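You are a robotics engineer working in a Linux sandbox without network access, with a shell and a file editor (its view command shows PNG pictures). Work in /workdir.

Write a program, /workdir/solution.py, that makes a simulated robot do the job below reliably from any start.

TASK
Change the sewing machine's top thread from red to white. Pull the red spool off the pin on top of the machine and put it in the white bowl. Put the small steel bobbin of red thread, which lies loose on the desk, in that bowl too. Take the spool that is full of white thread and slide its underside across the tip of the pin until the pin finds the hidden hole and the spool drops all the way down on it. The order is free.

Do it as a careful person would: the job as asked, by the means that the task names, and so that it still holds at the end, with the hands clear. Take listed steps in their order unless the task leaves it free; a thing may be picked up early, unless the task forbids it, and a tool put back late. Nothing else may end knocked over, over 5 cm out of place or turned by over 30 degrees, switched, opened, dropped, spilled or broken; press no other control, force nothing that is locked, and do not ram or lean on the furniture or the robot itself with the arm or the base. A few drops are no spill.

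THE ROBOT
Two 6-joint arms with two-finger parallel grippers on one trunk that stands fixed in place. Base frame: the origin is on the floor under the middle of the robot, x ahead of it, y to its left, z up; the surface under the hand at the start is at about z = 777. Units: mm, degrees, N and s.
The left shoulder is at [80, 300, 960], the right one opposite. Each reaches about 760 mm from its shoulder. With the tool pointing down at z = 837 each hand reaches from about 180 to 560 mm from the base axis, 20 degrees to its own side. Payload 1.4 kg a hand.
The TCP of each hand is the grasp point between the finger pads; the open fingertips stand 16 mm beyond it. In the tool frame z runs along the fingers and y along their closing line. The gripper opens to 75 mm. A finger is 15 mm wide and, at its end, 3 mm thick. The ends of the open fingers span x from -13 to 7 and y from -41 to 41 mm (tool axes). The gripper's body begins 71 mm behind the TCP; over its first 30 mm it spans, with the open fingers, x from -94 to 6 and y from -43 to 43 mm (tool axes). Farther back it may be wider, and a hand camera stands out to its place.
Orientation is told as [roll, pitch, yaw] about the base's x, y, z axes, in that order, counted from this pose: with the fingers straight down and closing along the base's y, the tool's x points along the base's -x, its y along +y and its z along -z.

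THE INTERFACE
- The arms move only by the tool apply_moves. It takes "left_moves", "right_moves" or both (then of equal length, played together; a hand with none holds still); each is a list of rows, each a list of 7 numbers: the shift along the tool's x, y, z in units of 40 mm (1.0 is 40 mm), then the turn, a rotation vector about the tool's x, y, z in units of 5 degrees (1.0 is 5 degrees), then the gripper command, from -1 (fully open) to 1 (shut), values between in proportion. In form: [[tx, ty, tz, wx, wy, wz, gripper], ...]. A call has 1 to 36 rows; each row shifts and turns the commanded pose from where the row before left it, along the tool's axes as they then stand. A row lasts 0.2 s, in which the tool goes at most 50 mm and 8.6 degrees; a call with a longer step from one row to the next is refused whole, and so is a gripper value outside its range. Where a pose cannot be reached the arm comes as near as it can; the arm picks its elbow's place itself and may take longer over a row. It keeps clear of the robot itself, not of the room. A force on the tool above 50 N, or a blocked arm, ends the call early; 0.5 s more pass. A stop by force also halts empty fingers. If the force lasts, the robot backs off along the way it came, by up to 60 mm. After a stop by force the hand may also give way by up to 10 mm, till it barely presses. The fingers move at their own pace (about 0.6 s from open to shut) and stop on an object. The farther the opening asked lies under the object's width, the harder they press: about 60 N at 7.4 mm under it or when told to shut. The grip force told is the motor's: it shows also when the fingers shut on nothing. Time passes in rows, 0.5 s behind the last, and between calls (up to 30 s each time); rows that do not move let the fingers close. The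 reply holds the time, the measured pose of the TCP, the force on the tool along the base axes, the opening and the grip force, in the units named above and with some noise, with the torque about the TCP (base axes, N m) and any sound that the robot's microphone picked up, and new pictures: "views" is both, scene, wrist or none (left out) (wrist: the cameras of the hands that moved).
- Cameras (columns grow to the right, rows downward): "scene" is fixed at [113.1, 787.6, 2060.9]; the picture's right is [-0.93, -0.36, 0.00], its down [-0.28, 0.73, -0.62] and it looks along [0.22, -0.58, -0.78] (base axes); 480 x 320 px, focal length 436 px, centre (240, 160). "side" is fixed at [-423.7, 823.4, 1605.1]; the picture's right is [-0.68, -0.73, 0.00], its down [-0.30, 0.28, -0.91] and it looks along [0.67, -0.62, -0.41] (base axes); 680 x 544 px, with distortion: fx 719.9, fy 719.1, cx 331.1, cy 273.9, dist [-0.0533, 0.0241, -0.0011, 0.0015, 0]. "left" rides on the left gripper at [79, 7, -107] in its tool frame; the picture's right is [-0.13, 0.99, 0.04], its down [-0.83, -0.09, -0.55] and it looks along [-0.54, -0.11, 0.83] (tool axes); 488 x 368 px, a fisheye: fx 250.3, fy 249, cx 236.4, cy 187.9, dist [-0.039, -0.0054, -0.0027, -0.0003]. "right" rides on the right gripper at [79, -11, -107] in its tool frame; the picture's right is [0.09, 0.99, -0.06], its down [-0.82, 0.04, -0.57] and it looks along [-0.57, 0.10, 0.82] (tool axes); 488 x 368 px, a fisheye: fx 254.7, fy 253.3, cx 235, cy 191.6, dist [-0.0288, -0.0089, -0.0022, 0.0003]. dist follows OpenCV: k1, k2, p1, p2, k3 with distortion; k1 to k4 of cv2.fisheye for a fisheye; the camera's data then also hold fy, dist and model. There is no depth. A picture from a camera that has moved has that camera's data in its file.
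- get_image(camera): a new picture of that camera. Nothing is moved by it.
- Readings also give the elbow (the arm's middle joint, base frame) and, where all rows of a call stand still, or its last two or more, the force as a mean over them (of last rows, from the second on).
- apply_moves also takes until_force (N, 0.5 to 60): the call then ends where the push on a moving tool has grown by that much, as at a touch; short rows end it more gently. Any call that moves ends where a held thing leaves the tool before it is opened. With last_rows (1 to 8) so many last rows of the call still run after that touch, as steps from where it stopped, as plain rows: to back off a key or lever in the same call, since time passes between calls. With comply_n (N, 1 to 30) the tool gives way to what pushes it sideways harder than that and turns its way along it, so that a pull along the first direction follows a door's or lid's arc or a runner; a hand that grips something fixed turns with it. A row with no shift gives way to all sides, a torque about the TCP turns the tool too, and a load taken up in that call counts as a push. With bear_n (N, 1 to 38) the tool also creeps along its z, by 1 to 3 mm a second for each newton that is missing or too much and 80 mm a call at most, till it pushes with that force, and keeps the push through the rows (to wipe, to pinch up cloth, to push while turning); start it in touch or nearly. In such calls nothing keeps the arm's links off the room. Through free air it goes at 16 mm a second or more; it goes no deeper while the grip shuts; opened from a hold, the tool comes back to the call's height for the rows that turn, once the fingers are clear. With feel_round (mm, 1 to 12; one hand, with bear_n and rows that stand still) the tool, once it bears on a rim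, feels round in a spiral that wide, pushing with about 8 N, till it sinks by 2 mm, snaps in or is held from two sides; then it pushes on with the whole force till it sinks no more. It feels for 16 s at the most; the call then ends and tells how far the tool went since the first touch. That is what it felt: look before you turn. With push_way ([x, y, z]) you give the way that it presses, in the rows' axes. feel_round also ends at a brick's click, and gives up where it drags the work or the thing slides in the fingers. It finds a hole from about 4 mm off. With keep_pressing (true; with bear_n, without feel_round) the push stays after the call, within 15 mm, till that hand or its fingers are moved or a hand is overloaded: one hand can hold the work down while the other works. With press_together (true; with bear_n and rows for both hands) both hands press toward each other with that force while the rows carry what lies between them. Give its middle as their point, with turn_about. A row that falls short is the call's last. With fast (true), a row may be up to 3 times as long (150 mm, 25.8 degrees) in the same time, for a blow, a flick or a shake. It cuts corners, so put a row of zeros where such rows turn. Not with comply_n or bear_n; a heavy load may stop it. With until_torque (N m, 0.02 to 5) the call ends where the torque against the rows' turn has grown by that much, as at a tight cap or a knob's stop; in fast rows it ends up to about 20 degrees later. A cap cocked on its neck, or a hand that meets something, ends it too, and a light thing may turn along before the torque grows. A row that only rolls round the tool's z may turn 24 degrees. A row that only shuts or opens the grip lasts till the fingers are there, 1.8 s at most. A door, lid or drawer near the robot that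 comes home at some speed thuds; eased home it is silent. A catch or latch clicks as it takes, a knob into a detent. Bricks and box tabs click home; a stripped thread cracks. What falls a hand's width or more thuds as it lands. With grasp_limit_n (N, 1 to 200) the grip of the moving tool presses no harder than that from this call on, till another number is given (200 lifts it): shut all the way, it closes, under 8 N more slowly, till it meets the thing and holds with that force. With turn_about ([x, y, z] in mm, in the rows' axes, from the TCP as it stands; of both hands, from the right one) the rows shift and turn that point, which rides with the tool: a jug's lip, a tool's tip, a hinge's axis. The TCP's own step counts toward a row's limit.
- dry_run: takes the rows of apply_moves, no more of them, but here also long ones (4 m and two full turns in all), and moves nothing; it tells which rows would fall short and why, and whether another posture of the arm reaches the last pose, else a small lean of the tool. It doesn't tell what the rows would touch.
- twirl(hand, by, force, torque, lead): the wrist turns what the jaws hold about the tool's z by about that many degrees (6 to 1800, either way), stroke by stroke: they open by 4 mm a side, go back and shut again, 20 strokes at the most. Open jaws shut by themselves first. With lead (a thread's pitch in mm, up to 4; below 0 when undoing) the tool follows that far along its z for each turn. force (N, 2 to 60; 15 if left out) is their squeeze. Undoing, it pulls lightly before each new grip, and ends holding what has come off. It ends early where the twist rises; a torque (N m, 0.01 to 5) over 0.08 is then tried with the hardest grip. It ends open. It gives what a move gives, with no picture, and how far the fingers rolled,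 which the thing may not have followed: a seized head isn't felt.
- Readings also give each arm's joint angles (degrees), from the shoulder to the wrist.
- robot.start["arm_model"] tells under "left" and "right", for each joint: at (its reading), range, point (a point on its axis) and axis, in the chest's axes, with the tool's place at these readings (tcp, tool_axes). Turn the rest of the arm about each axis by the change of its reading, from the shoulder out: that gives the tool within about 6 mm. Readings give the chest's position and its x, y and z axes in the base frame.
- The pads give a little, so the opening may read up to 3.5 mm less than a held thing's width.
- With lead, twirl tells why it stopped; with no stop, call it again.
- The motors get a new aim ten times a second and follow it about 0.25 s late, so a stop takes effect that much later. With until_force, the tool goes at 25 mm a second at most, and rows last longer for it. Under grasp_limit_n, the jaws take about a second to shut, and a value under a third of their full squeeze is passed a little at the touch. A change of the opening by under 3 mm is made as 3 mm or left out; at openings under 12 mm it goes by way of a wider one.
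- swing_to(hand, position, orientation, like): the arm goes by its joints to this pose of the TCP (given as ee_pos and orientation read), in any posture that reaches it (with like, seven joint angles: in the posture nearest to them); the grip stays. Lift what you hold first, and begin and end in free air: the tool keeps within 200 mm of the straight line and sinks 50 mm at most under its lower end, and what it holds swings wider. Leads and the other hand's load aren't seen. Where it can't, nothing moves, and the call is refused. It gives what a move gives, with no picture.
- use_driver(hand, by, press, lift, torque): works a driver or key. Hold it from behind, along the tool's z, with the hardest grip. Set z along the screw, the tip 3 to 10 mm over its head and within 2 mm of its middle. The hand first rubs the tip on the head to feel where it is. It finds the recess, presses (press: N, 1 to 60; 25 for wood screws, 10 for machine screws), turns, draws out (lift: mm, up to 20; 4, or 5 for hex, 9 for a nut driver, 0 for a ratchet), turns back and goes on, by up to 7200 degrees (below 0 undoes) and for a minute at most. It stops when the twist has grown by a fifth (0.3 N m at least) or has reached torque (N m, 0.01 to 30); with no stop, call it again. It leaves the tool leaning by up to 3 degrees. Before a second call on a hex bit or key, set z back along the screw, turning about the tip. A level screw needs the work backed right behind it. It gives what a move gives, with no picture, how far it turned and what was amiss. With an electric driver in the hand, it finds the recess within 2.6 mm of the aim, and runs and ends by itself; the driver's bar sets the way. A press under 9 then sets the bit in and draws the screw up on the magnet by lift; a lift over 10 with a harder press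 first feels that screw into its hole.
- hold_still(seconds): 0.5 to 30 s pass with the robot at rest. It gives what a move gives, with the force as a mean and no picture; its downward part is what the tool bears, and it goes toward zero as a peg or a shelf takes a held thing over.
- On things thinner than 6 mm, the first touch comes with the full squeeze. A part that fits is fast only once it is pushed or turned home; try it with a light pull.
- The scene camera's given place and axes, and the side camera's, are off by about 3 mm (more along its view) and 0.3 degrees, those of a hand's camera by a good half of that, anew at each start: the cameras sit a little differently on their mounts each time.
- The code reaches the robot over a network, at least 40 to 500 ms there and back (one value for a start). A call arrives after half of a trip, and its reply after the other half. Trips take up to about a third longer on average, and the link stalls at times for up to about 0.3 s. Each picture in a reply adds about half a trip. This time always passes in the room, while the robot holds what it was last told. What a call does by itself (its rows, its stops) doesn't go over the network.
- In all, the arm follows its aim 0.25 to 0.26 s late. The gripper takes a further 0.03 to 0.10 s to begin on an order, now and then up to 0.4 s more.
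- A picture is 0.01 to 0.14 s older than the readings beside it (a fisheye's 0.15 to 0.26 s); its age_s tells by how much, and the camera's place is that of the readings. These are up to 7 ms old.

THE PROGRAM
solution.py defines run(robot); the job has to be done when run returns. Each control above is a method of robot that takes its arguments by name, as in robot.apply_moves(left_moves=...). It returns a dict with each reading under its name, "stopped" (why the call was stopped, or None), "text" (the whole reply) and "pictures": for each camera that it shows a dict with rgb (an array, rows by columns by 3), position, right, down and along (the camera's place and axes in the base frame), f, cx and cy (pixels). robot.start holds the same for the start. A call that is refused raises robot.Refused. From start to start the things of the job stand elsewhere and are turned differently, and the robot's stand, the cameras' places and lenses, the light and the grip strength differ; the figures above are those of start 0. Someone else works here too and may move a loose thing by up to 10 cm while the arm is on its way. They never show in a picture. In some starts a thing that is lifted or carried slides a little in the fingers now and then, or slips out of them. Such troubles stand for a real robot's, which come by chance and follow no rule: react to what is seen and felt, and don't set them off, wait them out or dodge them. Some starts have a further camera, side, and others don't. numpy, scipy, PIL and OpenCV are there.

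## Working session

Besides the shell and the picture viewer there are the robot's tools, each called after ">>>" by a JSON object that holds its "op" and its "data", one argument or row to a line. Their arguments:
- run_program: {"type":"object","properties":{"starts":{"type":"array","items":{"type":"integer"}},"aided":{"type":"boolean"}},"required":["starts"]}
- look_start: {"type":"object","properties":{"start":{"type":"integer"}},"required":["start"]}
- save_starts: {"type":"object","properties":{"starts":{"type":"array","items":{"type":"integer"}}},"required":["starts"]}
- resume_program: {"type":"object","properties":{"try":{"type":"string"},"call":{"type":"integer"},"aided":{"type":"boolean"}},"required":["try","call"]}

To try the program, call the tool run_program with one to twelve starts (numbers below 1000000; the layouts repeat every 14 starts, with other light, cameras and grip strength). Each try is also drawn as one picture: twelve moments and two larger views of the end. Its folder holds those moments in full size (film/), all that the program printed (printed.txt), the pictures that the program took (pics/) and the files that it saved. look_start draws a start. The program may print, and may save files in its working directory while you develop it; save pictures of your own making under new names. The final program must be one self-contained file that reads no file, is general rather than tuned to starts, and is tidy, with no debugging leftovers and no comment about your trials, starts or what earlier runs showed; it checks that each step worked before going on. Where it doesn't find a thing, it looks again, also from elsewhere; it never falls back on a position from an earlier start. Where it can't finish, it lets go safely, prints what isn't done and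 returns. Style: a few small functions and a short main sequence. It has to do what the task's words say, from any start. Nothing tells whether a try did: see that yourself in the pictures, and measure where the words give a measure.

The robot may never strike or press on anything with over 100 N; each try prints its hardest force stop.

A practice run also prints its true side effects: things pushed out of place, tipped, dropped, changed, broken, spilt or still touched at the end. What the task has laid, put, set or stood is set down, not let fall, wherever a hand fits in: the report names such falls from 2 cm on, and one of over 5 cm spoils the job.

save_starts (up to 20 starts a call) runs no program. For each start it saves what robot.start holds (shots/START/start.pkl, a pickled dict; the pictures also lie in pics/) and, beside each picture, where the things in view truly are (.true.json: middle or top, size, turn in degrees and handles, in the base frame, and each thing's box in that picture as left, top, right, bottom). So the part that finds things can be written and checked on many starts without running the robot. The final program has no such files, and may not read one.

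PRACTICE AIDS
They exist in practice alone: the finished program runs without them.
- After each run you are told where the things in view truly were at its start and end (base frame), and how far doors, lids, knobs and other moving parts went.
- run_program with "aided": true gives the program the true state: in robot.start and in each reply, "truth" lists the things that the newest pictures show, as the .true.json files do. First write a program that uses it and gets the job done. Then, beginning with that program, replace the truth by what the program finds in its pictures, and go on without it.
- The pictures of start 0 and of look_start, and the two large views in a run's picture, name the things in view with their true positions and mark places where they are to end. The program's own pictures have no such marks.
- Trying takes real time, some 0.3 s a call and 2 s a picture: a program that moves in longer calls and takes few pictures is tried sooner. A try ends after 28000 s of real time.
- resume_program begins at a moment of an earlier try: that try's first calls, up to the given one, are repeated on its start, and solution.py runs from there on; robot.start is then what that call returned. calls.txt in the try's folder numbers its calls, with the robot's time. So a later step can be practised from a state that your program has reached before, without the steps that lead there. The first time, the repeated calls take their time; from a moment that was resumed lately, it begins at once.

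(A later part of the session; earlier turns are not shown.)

>>> {"op": "run_program", "data": {
  "starts": [1001,2018,3035,4052,5069,6086,7103]
}}

```text
start 1001: the program ran to its end; ended at 338 s after 156 calls; force stops 0; side effects: none; picture: runs/032_start1001/film.png
truly, at the start (base frame, mm): red thread spool middle [614.0, 80.0, 1007.0], turned 2.0 degrees; button bowl middle [505.0, -96.0, 734.0], turned -135.0 degrees; red bobbin middle [466.0, 145.0, 720.0], turned 66.0 degrees; white thread spool middle [436.0, 219.0, 738.0], turned -157.0 degrees; spool pin top [614.0, 80.0, 984.0], turned 2.0 degrees; start button middle [540.0, 320.0, 875.0], slid to -0.0 (shut 0.0, open 3.0); reverse button middle [540.0, 320.0, 913.0], slid to -0.0 (shut 0.0, open 3.0); bobbin cover middle [532.0, 318.0, 784.0], slid to 0.0 (shut 0.0, open 30.0); needle bar middle [599.0, 319.0, 846.0], slid to 0.1 (shut 0.0, open 26.0); soft tape measure middle [339.0, 410.0, 715.0], its own corners [[372.0, -297.0, 715.0], [321.0, 1117.0, 715.0], [306.0, 1117.0, 715.0], [357.0, -298.0, 715.0]], 100% lying open; presser foot middle [611.0, 321.0, 814.0], slid to 7.5 (shut 0.0, open 8.0); sewing machine middle [600.0, 193.0, 873.0], turned -88.0 degrees; stitch pattern dial middle [532.0, 70.0, 915.0], turned to -35.0 degrees (shut -35.0, open 35.0); stitch length dial middle [532.0, 70.0, 842.0], turned to -20.0 degrees (shut -60.0, open 60.0); speed slider middle [517.0, 95.0, 757.0], slid to 0.0 (shut 0.0, open 38.0); blue test strip middle [466.0, 538.0, 715.0], its own corners [[396.0, 486.0, 715.0], [545.0, 505.0, 715.0], [536.0, 589.0, 715.0], [386.0, 570.0, 715.0]], 100% lying open
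truly, at the end (base frame, mm): red thread spool middle [500.0, -103.0, 739.0], turned -28.0 degrees; button bowl middle [504.0, -97.0, 734.0], turned -135.0 degrees; red bobbin middle [524.0, -89.0, 727.0], turned 67.0 degrees; white thread spool middle [614.0, 79.0, 1007.0], turned -161.0 degrees; spool pin top [614.0, 80.0, 984.0], turned 2.0 degrees; reverse button middle [540.0, 320.0, 913.0], slid to -0.0 (shut 0.0, open 3.0); start button middle [540.0, 320.0, 875.0], slid to -0.0 (shut 0.0, open 3.0); bobbin cover middle [532.0, 318.0, 784.0], slid to 0.0 (shut 0.0, open 30.0); stitch pattern dial middle [532.0, 70.0, 915.0], turned to -35.0 degrees (shut -35.0, open 35.0); presser foot middle [611.0, 321.0, 814.0], slid to 7.5 (shut 0.0, open 8.0); sewing machine middle [600.0, 193.0, 873.0], turned -88.0 degrees; soft tape measure middle [339.0, 410.0, 715.0], its own corners [[372.0, -297.0, 715.0], [321.0, 1117.0, 715.0], [306.0, 1117.0, 715.0], [357.0, -298.0, 715.0]], 100% lying open; stitch length dial middle [532.0, 70.0, 842.0], turned to -20.0 degrees (shut -60.0, open 60.0)
truly, parts that move: start button slides from 0 (shut) to 3 (open) mm: -0 at the start, -0 to -0 on the way, -0 at the end; reverse button slides from 0 (shut) to 3 (open) mm: -0 at the start, -0 to -0 on the way, -0 at the end; bobbin cover slides from 0 (shut) to 30 (open) mm: 0 at the start, 0 to 0 on the way, 0 at the end; needle bar slides from 0 (shut) to 26 (open) mm: 0.1 at the start, 0.1 to 0.1 on the way, 0.1 at the end; presser foot slides from 0 (shut) to 8 (open) mm: 7.5 at the start, 7.5 to 7.5 on the way, 7.5 at the end; stitch pattern dial turns from -35 (shut) to 35 (open) degrees: -35 at the start, -35 to -35 on the way, -35 at the end; stitch length dial turns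 from -60 (shut) to 60 (open) degrees: -20 at the start, -20 to -20 on the way, -20 at the end; speed slider slides from 0 (shut) to 38 (open) mm: 0 at the start, 0 to 0 on the way, 0 at the end

start 2018: the program ran to its end; ended at 363 s after 191 calls; force stops 0; side effects: none; picture: runs/032_start2018/film.png
truly, at the start (base frame, mm): red thread spool middle [703.0, -447.0, 1141.0], turned -45.0 degrees; button bowl middle [349.0, -537.0, 830.0], turned -115.0 degrees; red bobbin middle [556.0, -231.0, 814.0], turned -22.0 degrees; white thread spool middle [641.0, -202.0, 835.0], turned -68.0 degrees; spool pin top [703.0, -447.0, 1114.0], turned -45.0 degrees; speed slider middle [640.0, -355.0, 857.0], slid to 0.0 (shut 0.0, open 43.0); stitch length dial middle [631.0, -387.0, 953.0], turned to -20.0 degrees (shut -60.0, open 60.0); stitch pattern dial middle [631.0, -387.0, 1036.0], turned to -35.0 degrees (shut -35.0, open 35.0); hand wheel middle [628.0, -507.0, 1053.0], turned to 0.0 degrees (shut 0.0, open 360.0); sewing machine middle [785.0, -347.0, 988.0], turned -135.0 degrees
truly, at the end (base frame, mm): red thread spool middle [351.0, -528.0, 829.0], turned -111.0 degrees; button bowl middle [349.0, -537.0, 830.0], turned -115.0 degrees; red bobbin middle [359.0, -558.0, 822.0], turned -66.0 degrees; white thread spool middle [701.0, -447.0, 1141.0], turned -94.0 degrees; spool pin top [703.0, -447.0, 1114.0], turned -45.0 degrees; stitch pattern dial middle [631.0, -387.0, 1036.0], turned to -35.0 degrees (shut -35.0, open 35.0); hand wheel middle [628.0, -507.0, 1053.0], turned to -0.0 degrees (shut 0.0, open 360.0); stitch length dial middle [631.0, -387.0, 953.0], turned to -20.0 degrees (shut -60.0, open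 60.0); speed slider middle [640.0, -355.0, 857.0], slid to 0.0 (shut 0.0, open 43.0); sewing machine power switch middle [612.0, -471.0, 840.0], slid to 0.0 (shut 0.0, open 11.0); sewing machine middle [785.0, -347.0, 988.0], turned -135.0 degrees
truly, parts that move: speed slider slides from 0 (shut) to 43 (open) mm: 0 at the start, 0 to 0 on the way, 0 at the end; stitch length dial turns from -60 (shut) to 60 (open) degrees: -20 at the start, -20 to -20 on the way, -20 at the end; stitch pattern dial turns from -35 (shut) to 35 (open) degrees: -35 at the start, -35 to -35 on the way, -35 at the end; hand wheel turns from 0 (shut) to 360 (open) degrees: 0 at the start, 0 to 0 on the way, -0 at the end; sewing machine power switch slides from 0 (shut) to 11 (open) mm: 0 at the start, 0 to 0 on the way, 0 at the end; presser foot lever turns from 0 (shut) to 38 (open) degrees: 38 at the start, 38 to 38 on the way, 38 at the end; reverse button slides from 0 (shut) to 3 (open) mm: -0 at the start, -0 to -0 on the way, -0 at the end; start button slides from 0 (shut) to 3 (open) mm: -0 at the start, -0 to -0 on the way, -0 at the end

start 3035: the program ran to its end; ended at 360 s after 171 calls; force stops 0; side effects: none; picture: runs/032_start3035/film.png
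truly, at the start (base frame, mm): red thread spool middle [532.0, -82.0, 998.0], turned -7.0 degrees; button bowl middle [411.0, -281.0, 724.0], turned 153.0 degrees; red bobbin middle [412.0, -155.0, 710.0], turned -161.0 degrees; white thread spool middle [411.0, 167.0, 728.0], turned 103.0 degrees; spool pin top [532.0, -82.0, 974.0], turned -7.0 degrees; reverse button middle [497.0, 168.0, 903.0], slid to -0.0 (shut 0.0, open 3.0); hand wheel middle [513.0, -164.0, 920.0], turned to 0.0 degrees (shut 0.0, open 360.0); bobbin cover middle [488.0, 167.0, 773.0], slid to 0.0 (shut 0.0, open 30.0); soft tape measure middle [311.0, 288.0, 705.0], its own corners [[234.0, -418.0, 705.0], [403.0, 992.0, 705.0], [388.0, 994.0, 705.0], [219.0, -416.0, 705.0]], 100% lying open; blue test strip middle [457.0, 396.0, 705.0], its own corners [[379.0, 355.0, 705.0], [530.0, 351.0, 705.0], [534.0, 435.0, 705.0], [383.0, 439.0, 705.0]], 100% lying open; needle bar middle [555.0, 158.0, 836.0], slid to 0.1 (shut 0.0, open 27.0); stitch pattern dial middle [450.0, -78.0, 905.0], turned to -35.0 degrees (shut -35.0, open 35.0); sewing machine power switch middle [482.0, -147.0, 733.0], slid to 0.0 (shut 0.0, open 9.0); stitch length dial middle [450.0, -78.0, 832.0], turned to -20.0 degrees (shut -60.0, open 60.0); presser foot middle [567.0, 157.0, 804.0], slid to 7.6 (shut 0.0, open 8.0); sewing machine cord middle [623.0, -310.0, 735.0]
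truly, at the end (base frame, mm): red thread spool middle [409.0, -276.0, 723.0], turned -86.0 degrees; button bowl middle [411.0, -281.0, 724.0], turned 153.0 degrees; red bobbin middle [443.0, -274.0, 722.0], turned 162.0 degrees; white thread spool middle [533.0, -83.0, 998.0], turned 85.0 degrees; spool pin top [532.0, -82.0, 974.0], turned -7.0 degrees; reverse button middle [497.0, 168.0, 903.0], slid to -0.0 (shut 0.0, open 3.0); hand wheel middle [513.0, -164.0, 920.0], turned to -0.0 degrees (shut 0.0, open 360.0); start button middle [497.0, 168.0, 865.0], slid to -0.0 (shut 0.0, open 3.0); stitch pattern dial middle [450.0, -78.0, 905.0], turned to -35.0 degrees (shut -35.0, open 35.0); needle bar middle [555.0, 158.0, 836.0], slid to 0.1 (shut 0.0, open 27.0); stitch length dial middle [450.0, -78.0, 832.0], turned to -20.0 degrees (shut -60.0, open 60.0); bobbin cover middle [488.0, 167.0, 773.0], slid to 0.0 (shut 0.0, open 30.0); presser foot middle [567.0, 157.0, 804.0], slid to 7.6 (shut 0.0, open 8.0); blue test strip middle [457.0, 396.0, 705.0], its own corners [[379.0, 355.0, 705.0], [530.0, 351.0, 705.0], [534.0, 435.0, 705.0], [383.0, 439.0, 705.0]], 100% lying open; soft tape measure middle [311.0, 288.0, 705.0], its own corners [[234.0, -418.0, 705.0], [403.0, 992.0, 705.0], [388.0, 994.0, 705.0], [219.0, -416.0, 705.0]], 100% lying open
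truly, parts that move: reverse button slides from 0 (shut) to 3 (open) mm: -0 at the start, -0 to -0 on the way, -0 at the end; hand wheel turns from 0 (shut) to 360 (open) degrees: 0 at the start, 0 to 0 on the way, -0 at the end; bobbin cover slides from 0 (shut) to 30 (open) mm: 0 at the start, 0 to 0 on the way, 0 at the end; needle bar slides from 0 (shut) to 27 (open) mm: 0.1 at the start, 0.1 to 0.1 on the way, 0.1 at the end; stitch pattern dial turns from -35 (shut) to 35 (open) degrees: -35 at the start, -35 to -35 on the way, -35 at the end; sewing machine power switch slides from 0 (shut) to 9 (open) mm: 0 at the start, 0 to 0 on the way, 0 at the end; stitch length dial turns from -60 (shut) to 60 (open) degrees: -20 at the start, -20 to -20 on the way, -20 at the end; presser foot slides from 0 (shut) to 8 (open) mm: 7.6 at the start, 7.6 to 7.6 on the way, 7.6 at the end

start 4052: the program ran to its end; ended at 289 s after 162 calls; force stops 0; side effects: none; picture: runs/032_start4052/film.png
truly, at the start (base frame, mm): red thread spool middle [610.0, -522.0, 1129.0], turned -46.0 degrees; button bowl middle [316.0, -663.0, 820.0], turned -52.0 degrees; red bobbin middle [453.0, -457.0, 804.0], turned 88.0 degrees; white thread spool middle [535.0, -276.0, 825.0], turned -42.0 degrees; spool pin top [610.0, -522.0, 1102.0], turned -46.0 degrees; speed slider middle [550.0, -429.0, 846.0], slid to 0.0 (shut 0.0, open 43.0); stitch length dial middle [540.0, -460.0, 942.0], turned to -20.0 degrees (shut -60.0, open 60.0); stitch pattern dial middle [540.0, -460.0, 1025.0], turned to -35.0 degrees (shut -35.0, open 35.0); sewing machine power switch middle [519.0, -544.0, 830.0], slid to 0.0 (shut 0.0, open 11.0); sewing machine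 middle [695.0, -426.0, 977.0], turned -136.0 degrees; hand wheel middle [534.0, -580.0, 1042.0], turned to 0.0 degrees (shut 0.0, open 360.0); bobbin cover middle [750.0, -274.0, 876.0], slid to 0.0 (shut 0.0, open 34.0); start button middle [757.0, -280.0, 980.0], slid to -0.0 (shut 0.0, open 3.0); presser foot lever middle [756.0, -397.0, 983.0], turned to 38.0 degrees (shut 0.0, open 38.0); reverse button middle [757.0, -280.0, 1022.0], slid to -0.0 (shut 0.0, open 3.0); soft tape measure middle [683.0, -42.0, 799.0], its own corners [[109.0, -601.0, 799.0], [1268.0, 505.0, 799.0], [1256.0, 518.0, 799.0], [98.0, -589.0, 799.0]], 100% lying open
truly, at the end (base frame, mm): red thread spool middle [323.0, -652.0, 819.0], turned -125.0 degrees; button bowl middle [316.0, -662.0, 820.0], turned -53.0 degrees; red bobbin middle [324.0, -685.0, 812.0], turned 37.0 degrees; white thread spool middle [608.0, -523.0, 1129.0], turned -51.0 degrees; spool pin top [610.0, -522.0, 1102.0], turned -46.0 degrees; stitch pattern dial middle [540.0, -460.0, 1025.0], turned to -35.0 degrees (shut -35.0, open 35.0); stitch length dial middle [540.0, -460.0, 942.0], turned to -20.0 degrees (shut -60.0, open 60.0); hand wheel middle [534.0, -580.0, 1042.0], turned to 0.0 degrees (shut 0.0, open 360.0); speed slider middle [550.0, -429.0, 846.0], slid to 0.0 (shut 0.0, open 43.0); sewing machine middle [695.0, -426.0, 977.0], turned -136.0 degrees; sewing machine power switch middle [519.0, -544.0, 830.0], slid to 0.0 (shut 0.0, open 11.0); reverse button middle [757.0, -280.0, 1022.0], slid to -0.0 (shut 0.0, open 3.0); presser foot lever middle [756.0, -397.0, 983.0], turned to 38.0 degrees (shut 0.0, open 38.0); start button middle [757.0, -280.0, 980.0], slid to -0.0 (shut 0.0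, open 3.0)
truly, parts that move: speed slider slides from 0 (shut) to 43 (open) mm: 0 at the start, 0 to 0 on the way, 0 at the end; stitch length dial turns from -60 (shut) to 60 (open) degrees: -20 at the start, -20 to -20 on the way, -20 at the end; stitch pattern dial turns from -35 (shut) to 35 (open) degrees: -35 at the start, -35 to -35 on the way, -35 at the end; sewing machine power switch slides from 0 (shut) to 11 (open) mm: 0 at the start, 0 to 0 on the way, 0 at the end; hand wheel turns from 0 (shut) to 360 (open) degrees: 0 at the start, 0 to 0 on the way, 0 at the end; bobbin cover slides from 0 (shut) to 34 (open) mm: 0 at the start, 0 to 0 on the way, 0 at the end; start button slides from 0 (shut) to 3 (open) mm: -0 at the start, -0 to -0 on the way, -0 at the end; presser foot lever turns from 0 (shut) to 38 (open) degrees: 38 at the start, 38 to 38 on the way, 38 at the end

start 5069: the program ran to its end; ended at 426 s after 189 calls; force stops 0; side effects: none; picture: runs/032_start5069/film.png
truly, at the start (base frame, mm): red thread spool middle [636.0, -1.0, 1031.0], turned -3.0 degrees; button bowl middle [439.0, -257.0, 749.0], turned -74.0 degrees; red bobbin middle [486.0, 80.0, 734.0], turned 24.0 degrees; white thread spool middle [517.0, 265.0, 753.0], turned 44.0 degrees; spool pin top [636.0, -1.0, 1006.0], turned -3.0 degrees; soft tape measure middle [383.0, 363.0, 729.0], its own corners [[354.0, -368.0, 729.0], [427.0, 1093.0, 729.0], [411.0, 1094.0, 729.0], [338.0, -367.0, 729.0]], 100% lying open; start button middle [582.0, 252.0, 894.0], slid to -0.0 (shut 0.0, open 3.0); reverse button middle [582.0, 252.0, 933.0], slid to -0.0 (shut 0.0, open 3.0); bobbin cover middle [573.0, 251.0, 799.0], slid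 to 0.0 (shut 0.0, open 31.0); needle bar middle [642.0, 246.0, 864.0], slid to 0.1 (shut 0.0, open 27.0); presser foot middle [655.0, 247.0, 831.0], slid to 7.8 (shut 0.0, open 8.0); blue test strip middle [524.0, 484.0, 729.0], its own corners [[447.0, 436.0, 729.0], [603.0, 443.0, 729.0], [601.0, 530.0, 729.0], [445.0, 523.0, 729.0]], 100% lying open; presser foot lever middle [654.0, 173.0, 897.0], turned to 38.0 degrees (shut 0.0, open 38.0); sewing machine middle [632.0, 116.0, 892.0], turned -93.0 degrees; hand wheel middle [622.0, -87.0, 951.0], turned to 0.0 degrees (shut 0.0, open 360.0); speed slider middle [538.0, 23.0, 772.0], slid to 0.0 (shut 0.0, open 39.0)
truly, at the end (base frame, mm): red thread spool middle [439.0, -260.0, 755.0], turned -43.0 degrees; button bowl middle [440.0, -257.0, 749.0], turned -74.0 degrees; red bobbin middle [462.0, -256.0, 741.0], turned 1.0 degrees; white thread spool middle [636.0, -2.0, 1031.0], turned 79.0 degrees; spool pin top [636.0, -1.0, 1006.0], turned -3.0 degrees; reverse button middle [582.0, 252.0, 933.0], slid to -0.0 (shut 0.0, open 3.0); start button middle [582.0, 252.0, 894.0], slid to -0.0 (shut 0.0, open 3.0); needle bar middle [642.0, 246.0, 864.0], slid to 0.1 (shut 0.0, open 27.0); bobbin cover middle [573.0, 251.0, 799.0], slid to 0.0 (shut 0.0, open 31.0); hand wheel middle [622.0, -87.0, 951.0], turned to 0.0 degrees (shut 0.0, open 360.0); soft tape measure middle [383.0, 363.0, 729.0], its own corners [[354.0, -368.0, 729.0], [427.0, 1093.0, 729.0], [411.0, 1094.0, 729.0], [338.0, -367.0, 729.0]], 100% lying open; presser foot middle [655.0, 247.0, 831.0], slid to 7.8 (shut 0.0, open 8.0); stitch pattern dial middle [551.0, -4.0, 935.0], turned to -35.0 degrees (shut -35.0, open 35.0); sewing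 machine middle [632.0, 116.0, 892.0], turned -93.0 degrees
truly, parts that move: start button slides from 0 (shut) to 3 (open) mm: -0 at the start, -0 to -0 on the way, -0 at the end; reverse button slides from 0 (shut) to 3 (open) mm: -0 at the start, -0 to -0 on the way, -0 at the end; bobbin cover slides from 0 (shut) to 31 (open) mm: 0 at the start, 0 to 0 on the way, 0 at the end; needle bar slides from 0 (shut) to 27 (open) mm: 0.1 at the start, 0.1 to 0.1 on the way, 0.1 at the end; presser foot slides from 0 (shut) to 8 (open) mm: 7.8 at the start, 7.8 to 7.8 on the way, 7.8 at the end; presser foot lever turns from 0 (shut) to 38 (open) degrees: 38 at the start, 38 to 38 on the way, 38 at the end; hand wheel turns from 0 (shut) to 360 (open) degrees: 0 at the start, 0 to 0 on the way, 0 at the end; speed slider slides from 0 (shut) to 39 (open) mm: 0 at the start, 0 to 0 on the way, 0 at the end

start 6086: the program ran to its end; ended at 357 s after 166 calls; force stops 0; side effects: none; picture: runs/032_start6086/film.png
truly, at the start (base frame, mm): red thread spool middle [545.0, 16.0, 980.0], turned -5.0 degrees; button bowl middle [436.0, -128.0, 710.0], turned -15.0 degrees; red bobbin middle [386.0, -5.0, 696.0], turned -155.0 degrees; white thread spool middle [346.0, 265.0, 714.0], turned -156.0 degrees; spool pin top [545.0, 16.0, 956.0], turned -5.0 degrees; reverse button middle [500.0, 260.0, 886.0], slid to -0.0 (shut 0.0, open 3.0); start button middle [500.0, 260.0, 849.0], slid to -0.0 (shut 0.0, open 3.0); bobbin cover middle [492.0, 259.0, 758.0], slid to 0.0 (shut 0.0, open 30.0); presser foot middle [570.0, 252.0, 789.0], slid to 7.5 (shut 0.0, open 7.0); soft tape measure middle [314.0, 371.0, 691.0], its own corners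 [[265.0, -326.0, 691.0], [377.0, 1068.0, 691.0], [362.0, 1069.0, 691.0], [250.0, -325.0, 691.0]], 100% lying open; sewing machine middle [545.0, 128.0, 847.0], turned -95.0 degrees; hand wheel middle [529.0, -66.0, 903.0], turned to 0.0 degrees (shut 0.0, open 360.0); blue test strip middle [453.0, 483.0, 691.0], its own corners [[378.0, 440.0, 691.0], [527.0, 441.0, 691.0], [527.0, 525.0, 691.0], [378.0, 523.0, 691.0]], 100% lying open; stitch pattern dial middle [464.0, 16.0, 888.0], turned to -35.0 degrees (shut -35.0, open 35.0); stitch length dial middle [464.0, 16.0, 816.0], turned to -20.0 degrees (shut -60.0, open 60.0); speed slider middle [452.0, 42.0, 733.0], slid to 0.0 (shut 0.0, open 37.0)
truly, at the end (base frame, mm): red thread spool middle [427.0, -132.0, 709.0], turned 20.0 degrees; button bowl middle [436.0, -128.0, 710.0], turned -15.0 degrees; red bobbin middle [453.0, -117.0, 702.0], turned -163.0 degrees; white thread spool middle [545.0, 15.0, 980.0], turned 173.0 degrees; spool pin top [545.0, 16.0, 956.0], turned -5.0 degrees; reverse button middle [500.0, 260.0, 886.0], slid to -0.0 (shut 0.0, open 3.0); start button middle [500.0, 260.0, 849.0], slid to -0.0 (shut 0.0, open 3.0); hand wheel middle [529.0, -66.0, 903.0], turned to -0.0 degrees (shut 0.0, open 360.0); bobbin cover middle [492.0, 259.0, 758.0], slid to 0.0 (shut 0.0, open 30.0); presser foot middle [570.0, 252.0, 789.0], slid to 7.5 (shut 0.0, open 7.0); sewing machine middle [545.0, 128.0, 847.0], turned -95.0 degrees; stitch pattern dial middle [464.0, 16.0, 888.0], turned to -35.0 degrees (shut -35.0, open 35.0)
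truly, parts that move: reverse button slides from 0 (shut) to 3 (open) mm: -0 at the start, -0 to -0 on the way, -0 at the end; start button slides from 0 (shut) to 3 (open) mm: -0 at the start, -0 to -0 on the way, -0 at the end; bobbin cover slides from 0 (shut) to 30 (open) mm: 0 at the start, 0 to 0 on the way, 0 at the end; presser foot slides from 0 (shut) to 7 (open) mm: 7.5 at the start, 7.5 to 7.5 on the way, 7.5 at the end; hand wheel turns from 0 (shut) to 360 (open) degrees: 0 at the start, 0 to 0 on the way, -0 at the end; stitch pattern dial turns from -35 (shut) to 35 (open) degrees: -35 at the start, -35 to -35 on the way, -35 at the end; stitch length dial turns from -60 (shut) to 60 (open) degrees: -20 at the start, -20 to -20 on the way, -20 at the end; speed slider slides from 0 (shut) to 37 (open) mm: 0 at the start, 0 to 0 on the way, 0 at the end

start 7103: the program ran to its end; ended at 313 s after 156 calls; force stops 0; side effects: none; picture: runs/032_start7103/film.png
truly, at the start (base frame, mm): red thread spool middle [561.0, -21.0, 987.0], turned -2.0 degrees; button bowl middle [396.0, -207.0, 715.0], turned -105.0 degrees; red bobbin middle [357.0, -55.0, 701.0], turned -166.0 degrees; white thread spool middle [381.0, 259.0, 719.0], turned -131.0 degrees; spool pin top [561.0, -21.0, 963.0], turned -2.0 degrees; reverse button middle [503.0, 222.0, 893.0], slid to -0.0 (shut 0.0, open 3.0); start button middle [503.0, 222.0, 855.0], slid to -0.0 (shut 0.0, open 3.0); bobbin cover middle [495.0, 220.0, 764.0], slid to 0.0 (shut 0.0, open 30.0); needle bar middle [561.0, 217.0, 826.0], slid to 0.1 (shut 0.0, open 26.0); soft tape measure middle [309.0, 324.0, 696.0], its own corners [[298.0, -380.0, 696.0], [335.0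, 1028.0, 696.0], [320.0, 1028.0, 696.0], [283.0, -380.0, 696.0]], 100% lying open; presser foot middle [573.0, 218.0, 795.0], slid to 7.5 (shut 0.0, open 8.0); blue test strip middle [443.0, 444.0, 696.0], its own corners [[370.0, 396.0, 696.0], [519.0, 406.0, 696.0], [516.0, 490.0, 696.0], [366.0, 480.0, 696.0]], 100% lying open; hand wheel middle [549.0, -104.0, 910.0], turned to 0.0 degrees (shut 0.0, open 360.0); sewing machine middle [554.0, 92.0, 853.0], turned -92.0 degrees; stitch pattern dial middle [479.0, -25.0, 895.0], turned to -35.0 degrees (shut -35.0, open 35.0); sewing machine power switch middle [518.0, -90.0, 724.0], slid to 0.0 (shut 0.0, open 9.0)
truly, at the end (base frame, mm): red thread spool middle [393.0, -204.0, 714.0], turned -58.0 degrees; button bowl middle [397.0, -207.0, 715.0], turned -105.0 degrees; red bobbin middle [402.0, -228.0, 708.0], turned 32.0 degrees; white thread spool middle [560.0, -21.0, 987.0], turned -144.0 degrees; spool pin top [561.0, -21.0, 963.0], turned -2.0 degrees; reverse button middle [503.0, 222.0, 893.0], slid to -0.0 (shut 0.0, open 3.0); start button middle [503.0, 222.0, 855.0], slid to -0.0 (shut 0.0, open 3.0); hand wheel middle [549.0, -104.0, 910.0], turned to -0.0 degrees (shut 0.0, open 360.0); needle bar middle [561.0, 217.0, 826.0], slid to 0.1 (shut 0.0, open 26.0); stitch pattern dial middle [479.0, -25.0, 895.0], turned to -35.0 degrees (shut -35.0, open 35.0); bobbin cover middle [495.0, 220.0, 764.0], slid to 0.0 (shut 0.0, open 30.0); presser foot middle [573.0, 218.0, 795.0], slid to 7.5 (shut 0.0, open 8.0)
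truly, parts that move: reverse button slides from 0 (shut) to 3 (open) mm: -0 at the start, -0 to -0 on the way, -0 at the end; start button slides from 0 (shut) to 3 (open) mm: -0 at the start, -0 to -0 on the way, -0 at the end; bobbin cover slides from 0 (shut) to 30 (open) mm: 0 at the start, 0 to 0 on the way, 0 at the end; needle bar slides from 0 (shut) to 26 (open) mm: 0.1 at the start, 0.1 to 0.1 on the way, 0.1 at the end; presser foot slides from 0 (shut) to 8 (open) mm: 7.5 at the start, 7.5 to 7.5 on the way, 7.5 at the end; hand wheel turns from 0 (shut) to 360 (open) degrees: 0 at the start, 0 to 0 on the way, -0 at the end; stitch pattern dial turns from -35 (shut) to 35 (open) degrees: -35 at the start, -35 to -35 on the way, -35 at the end; sewing machine power switch slides from 0 (shut) to 9 (open) mm: 0 at the start, 0 to 0 on the way, 0 at the end
```

```bash
cd /workdir; cat runs/032*/printed.txt | head
```

```text
(no output)
```

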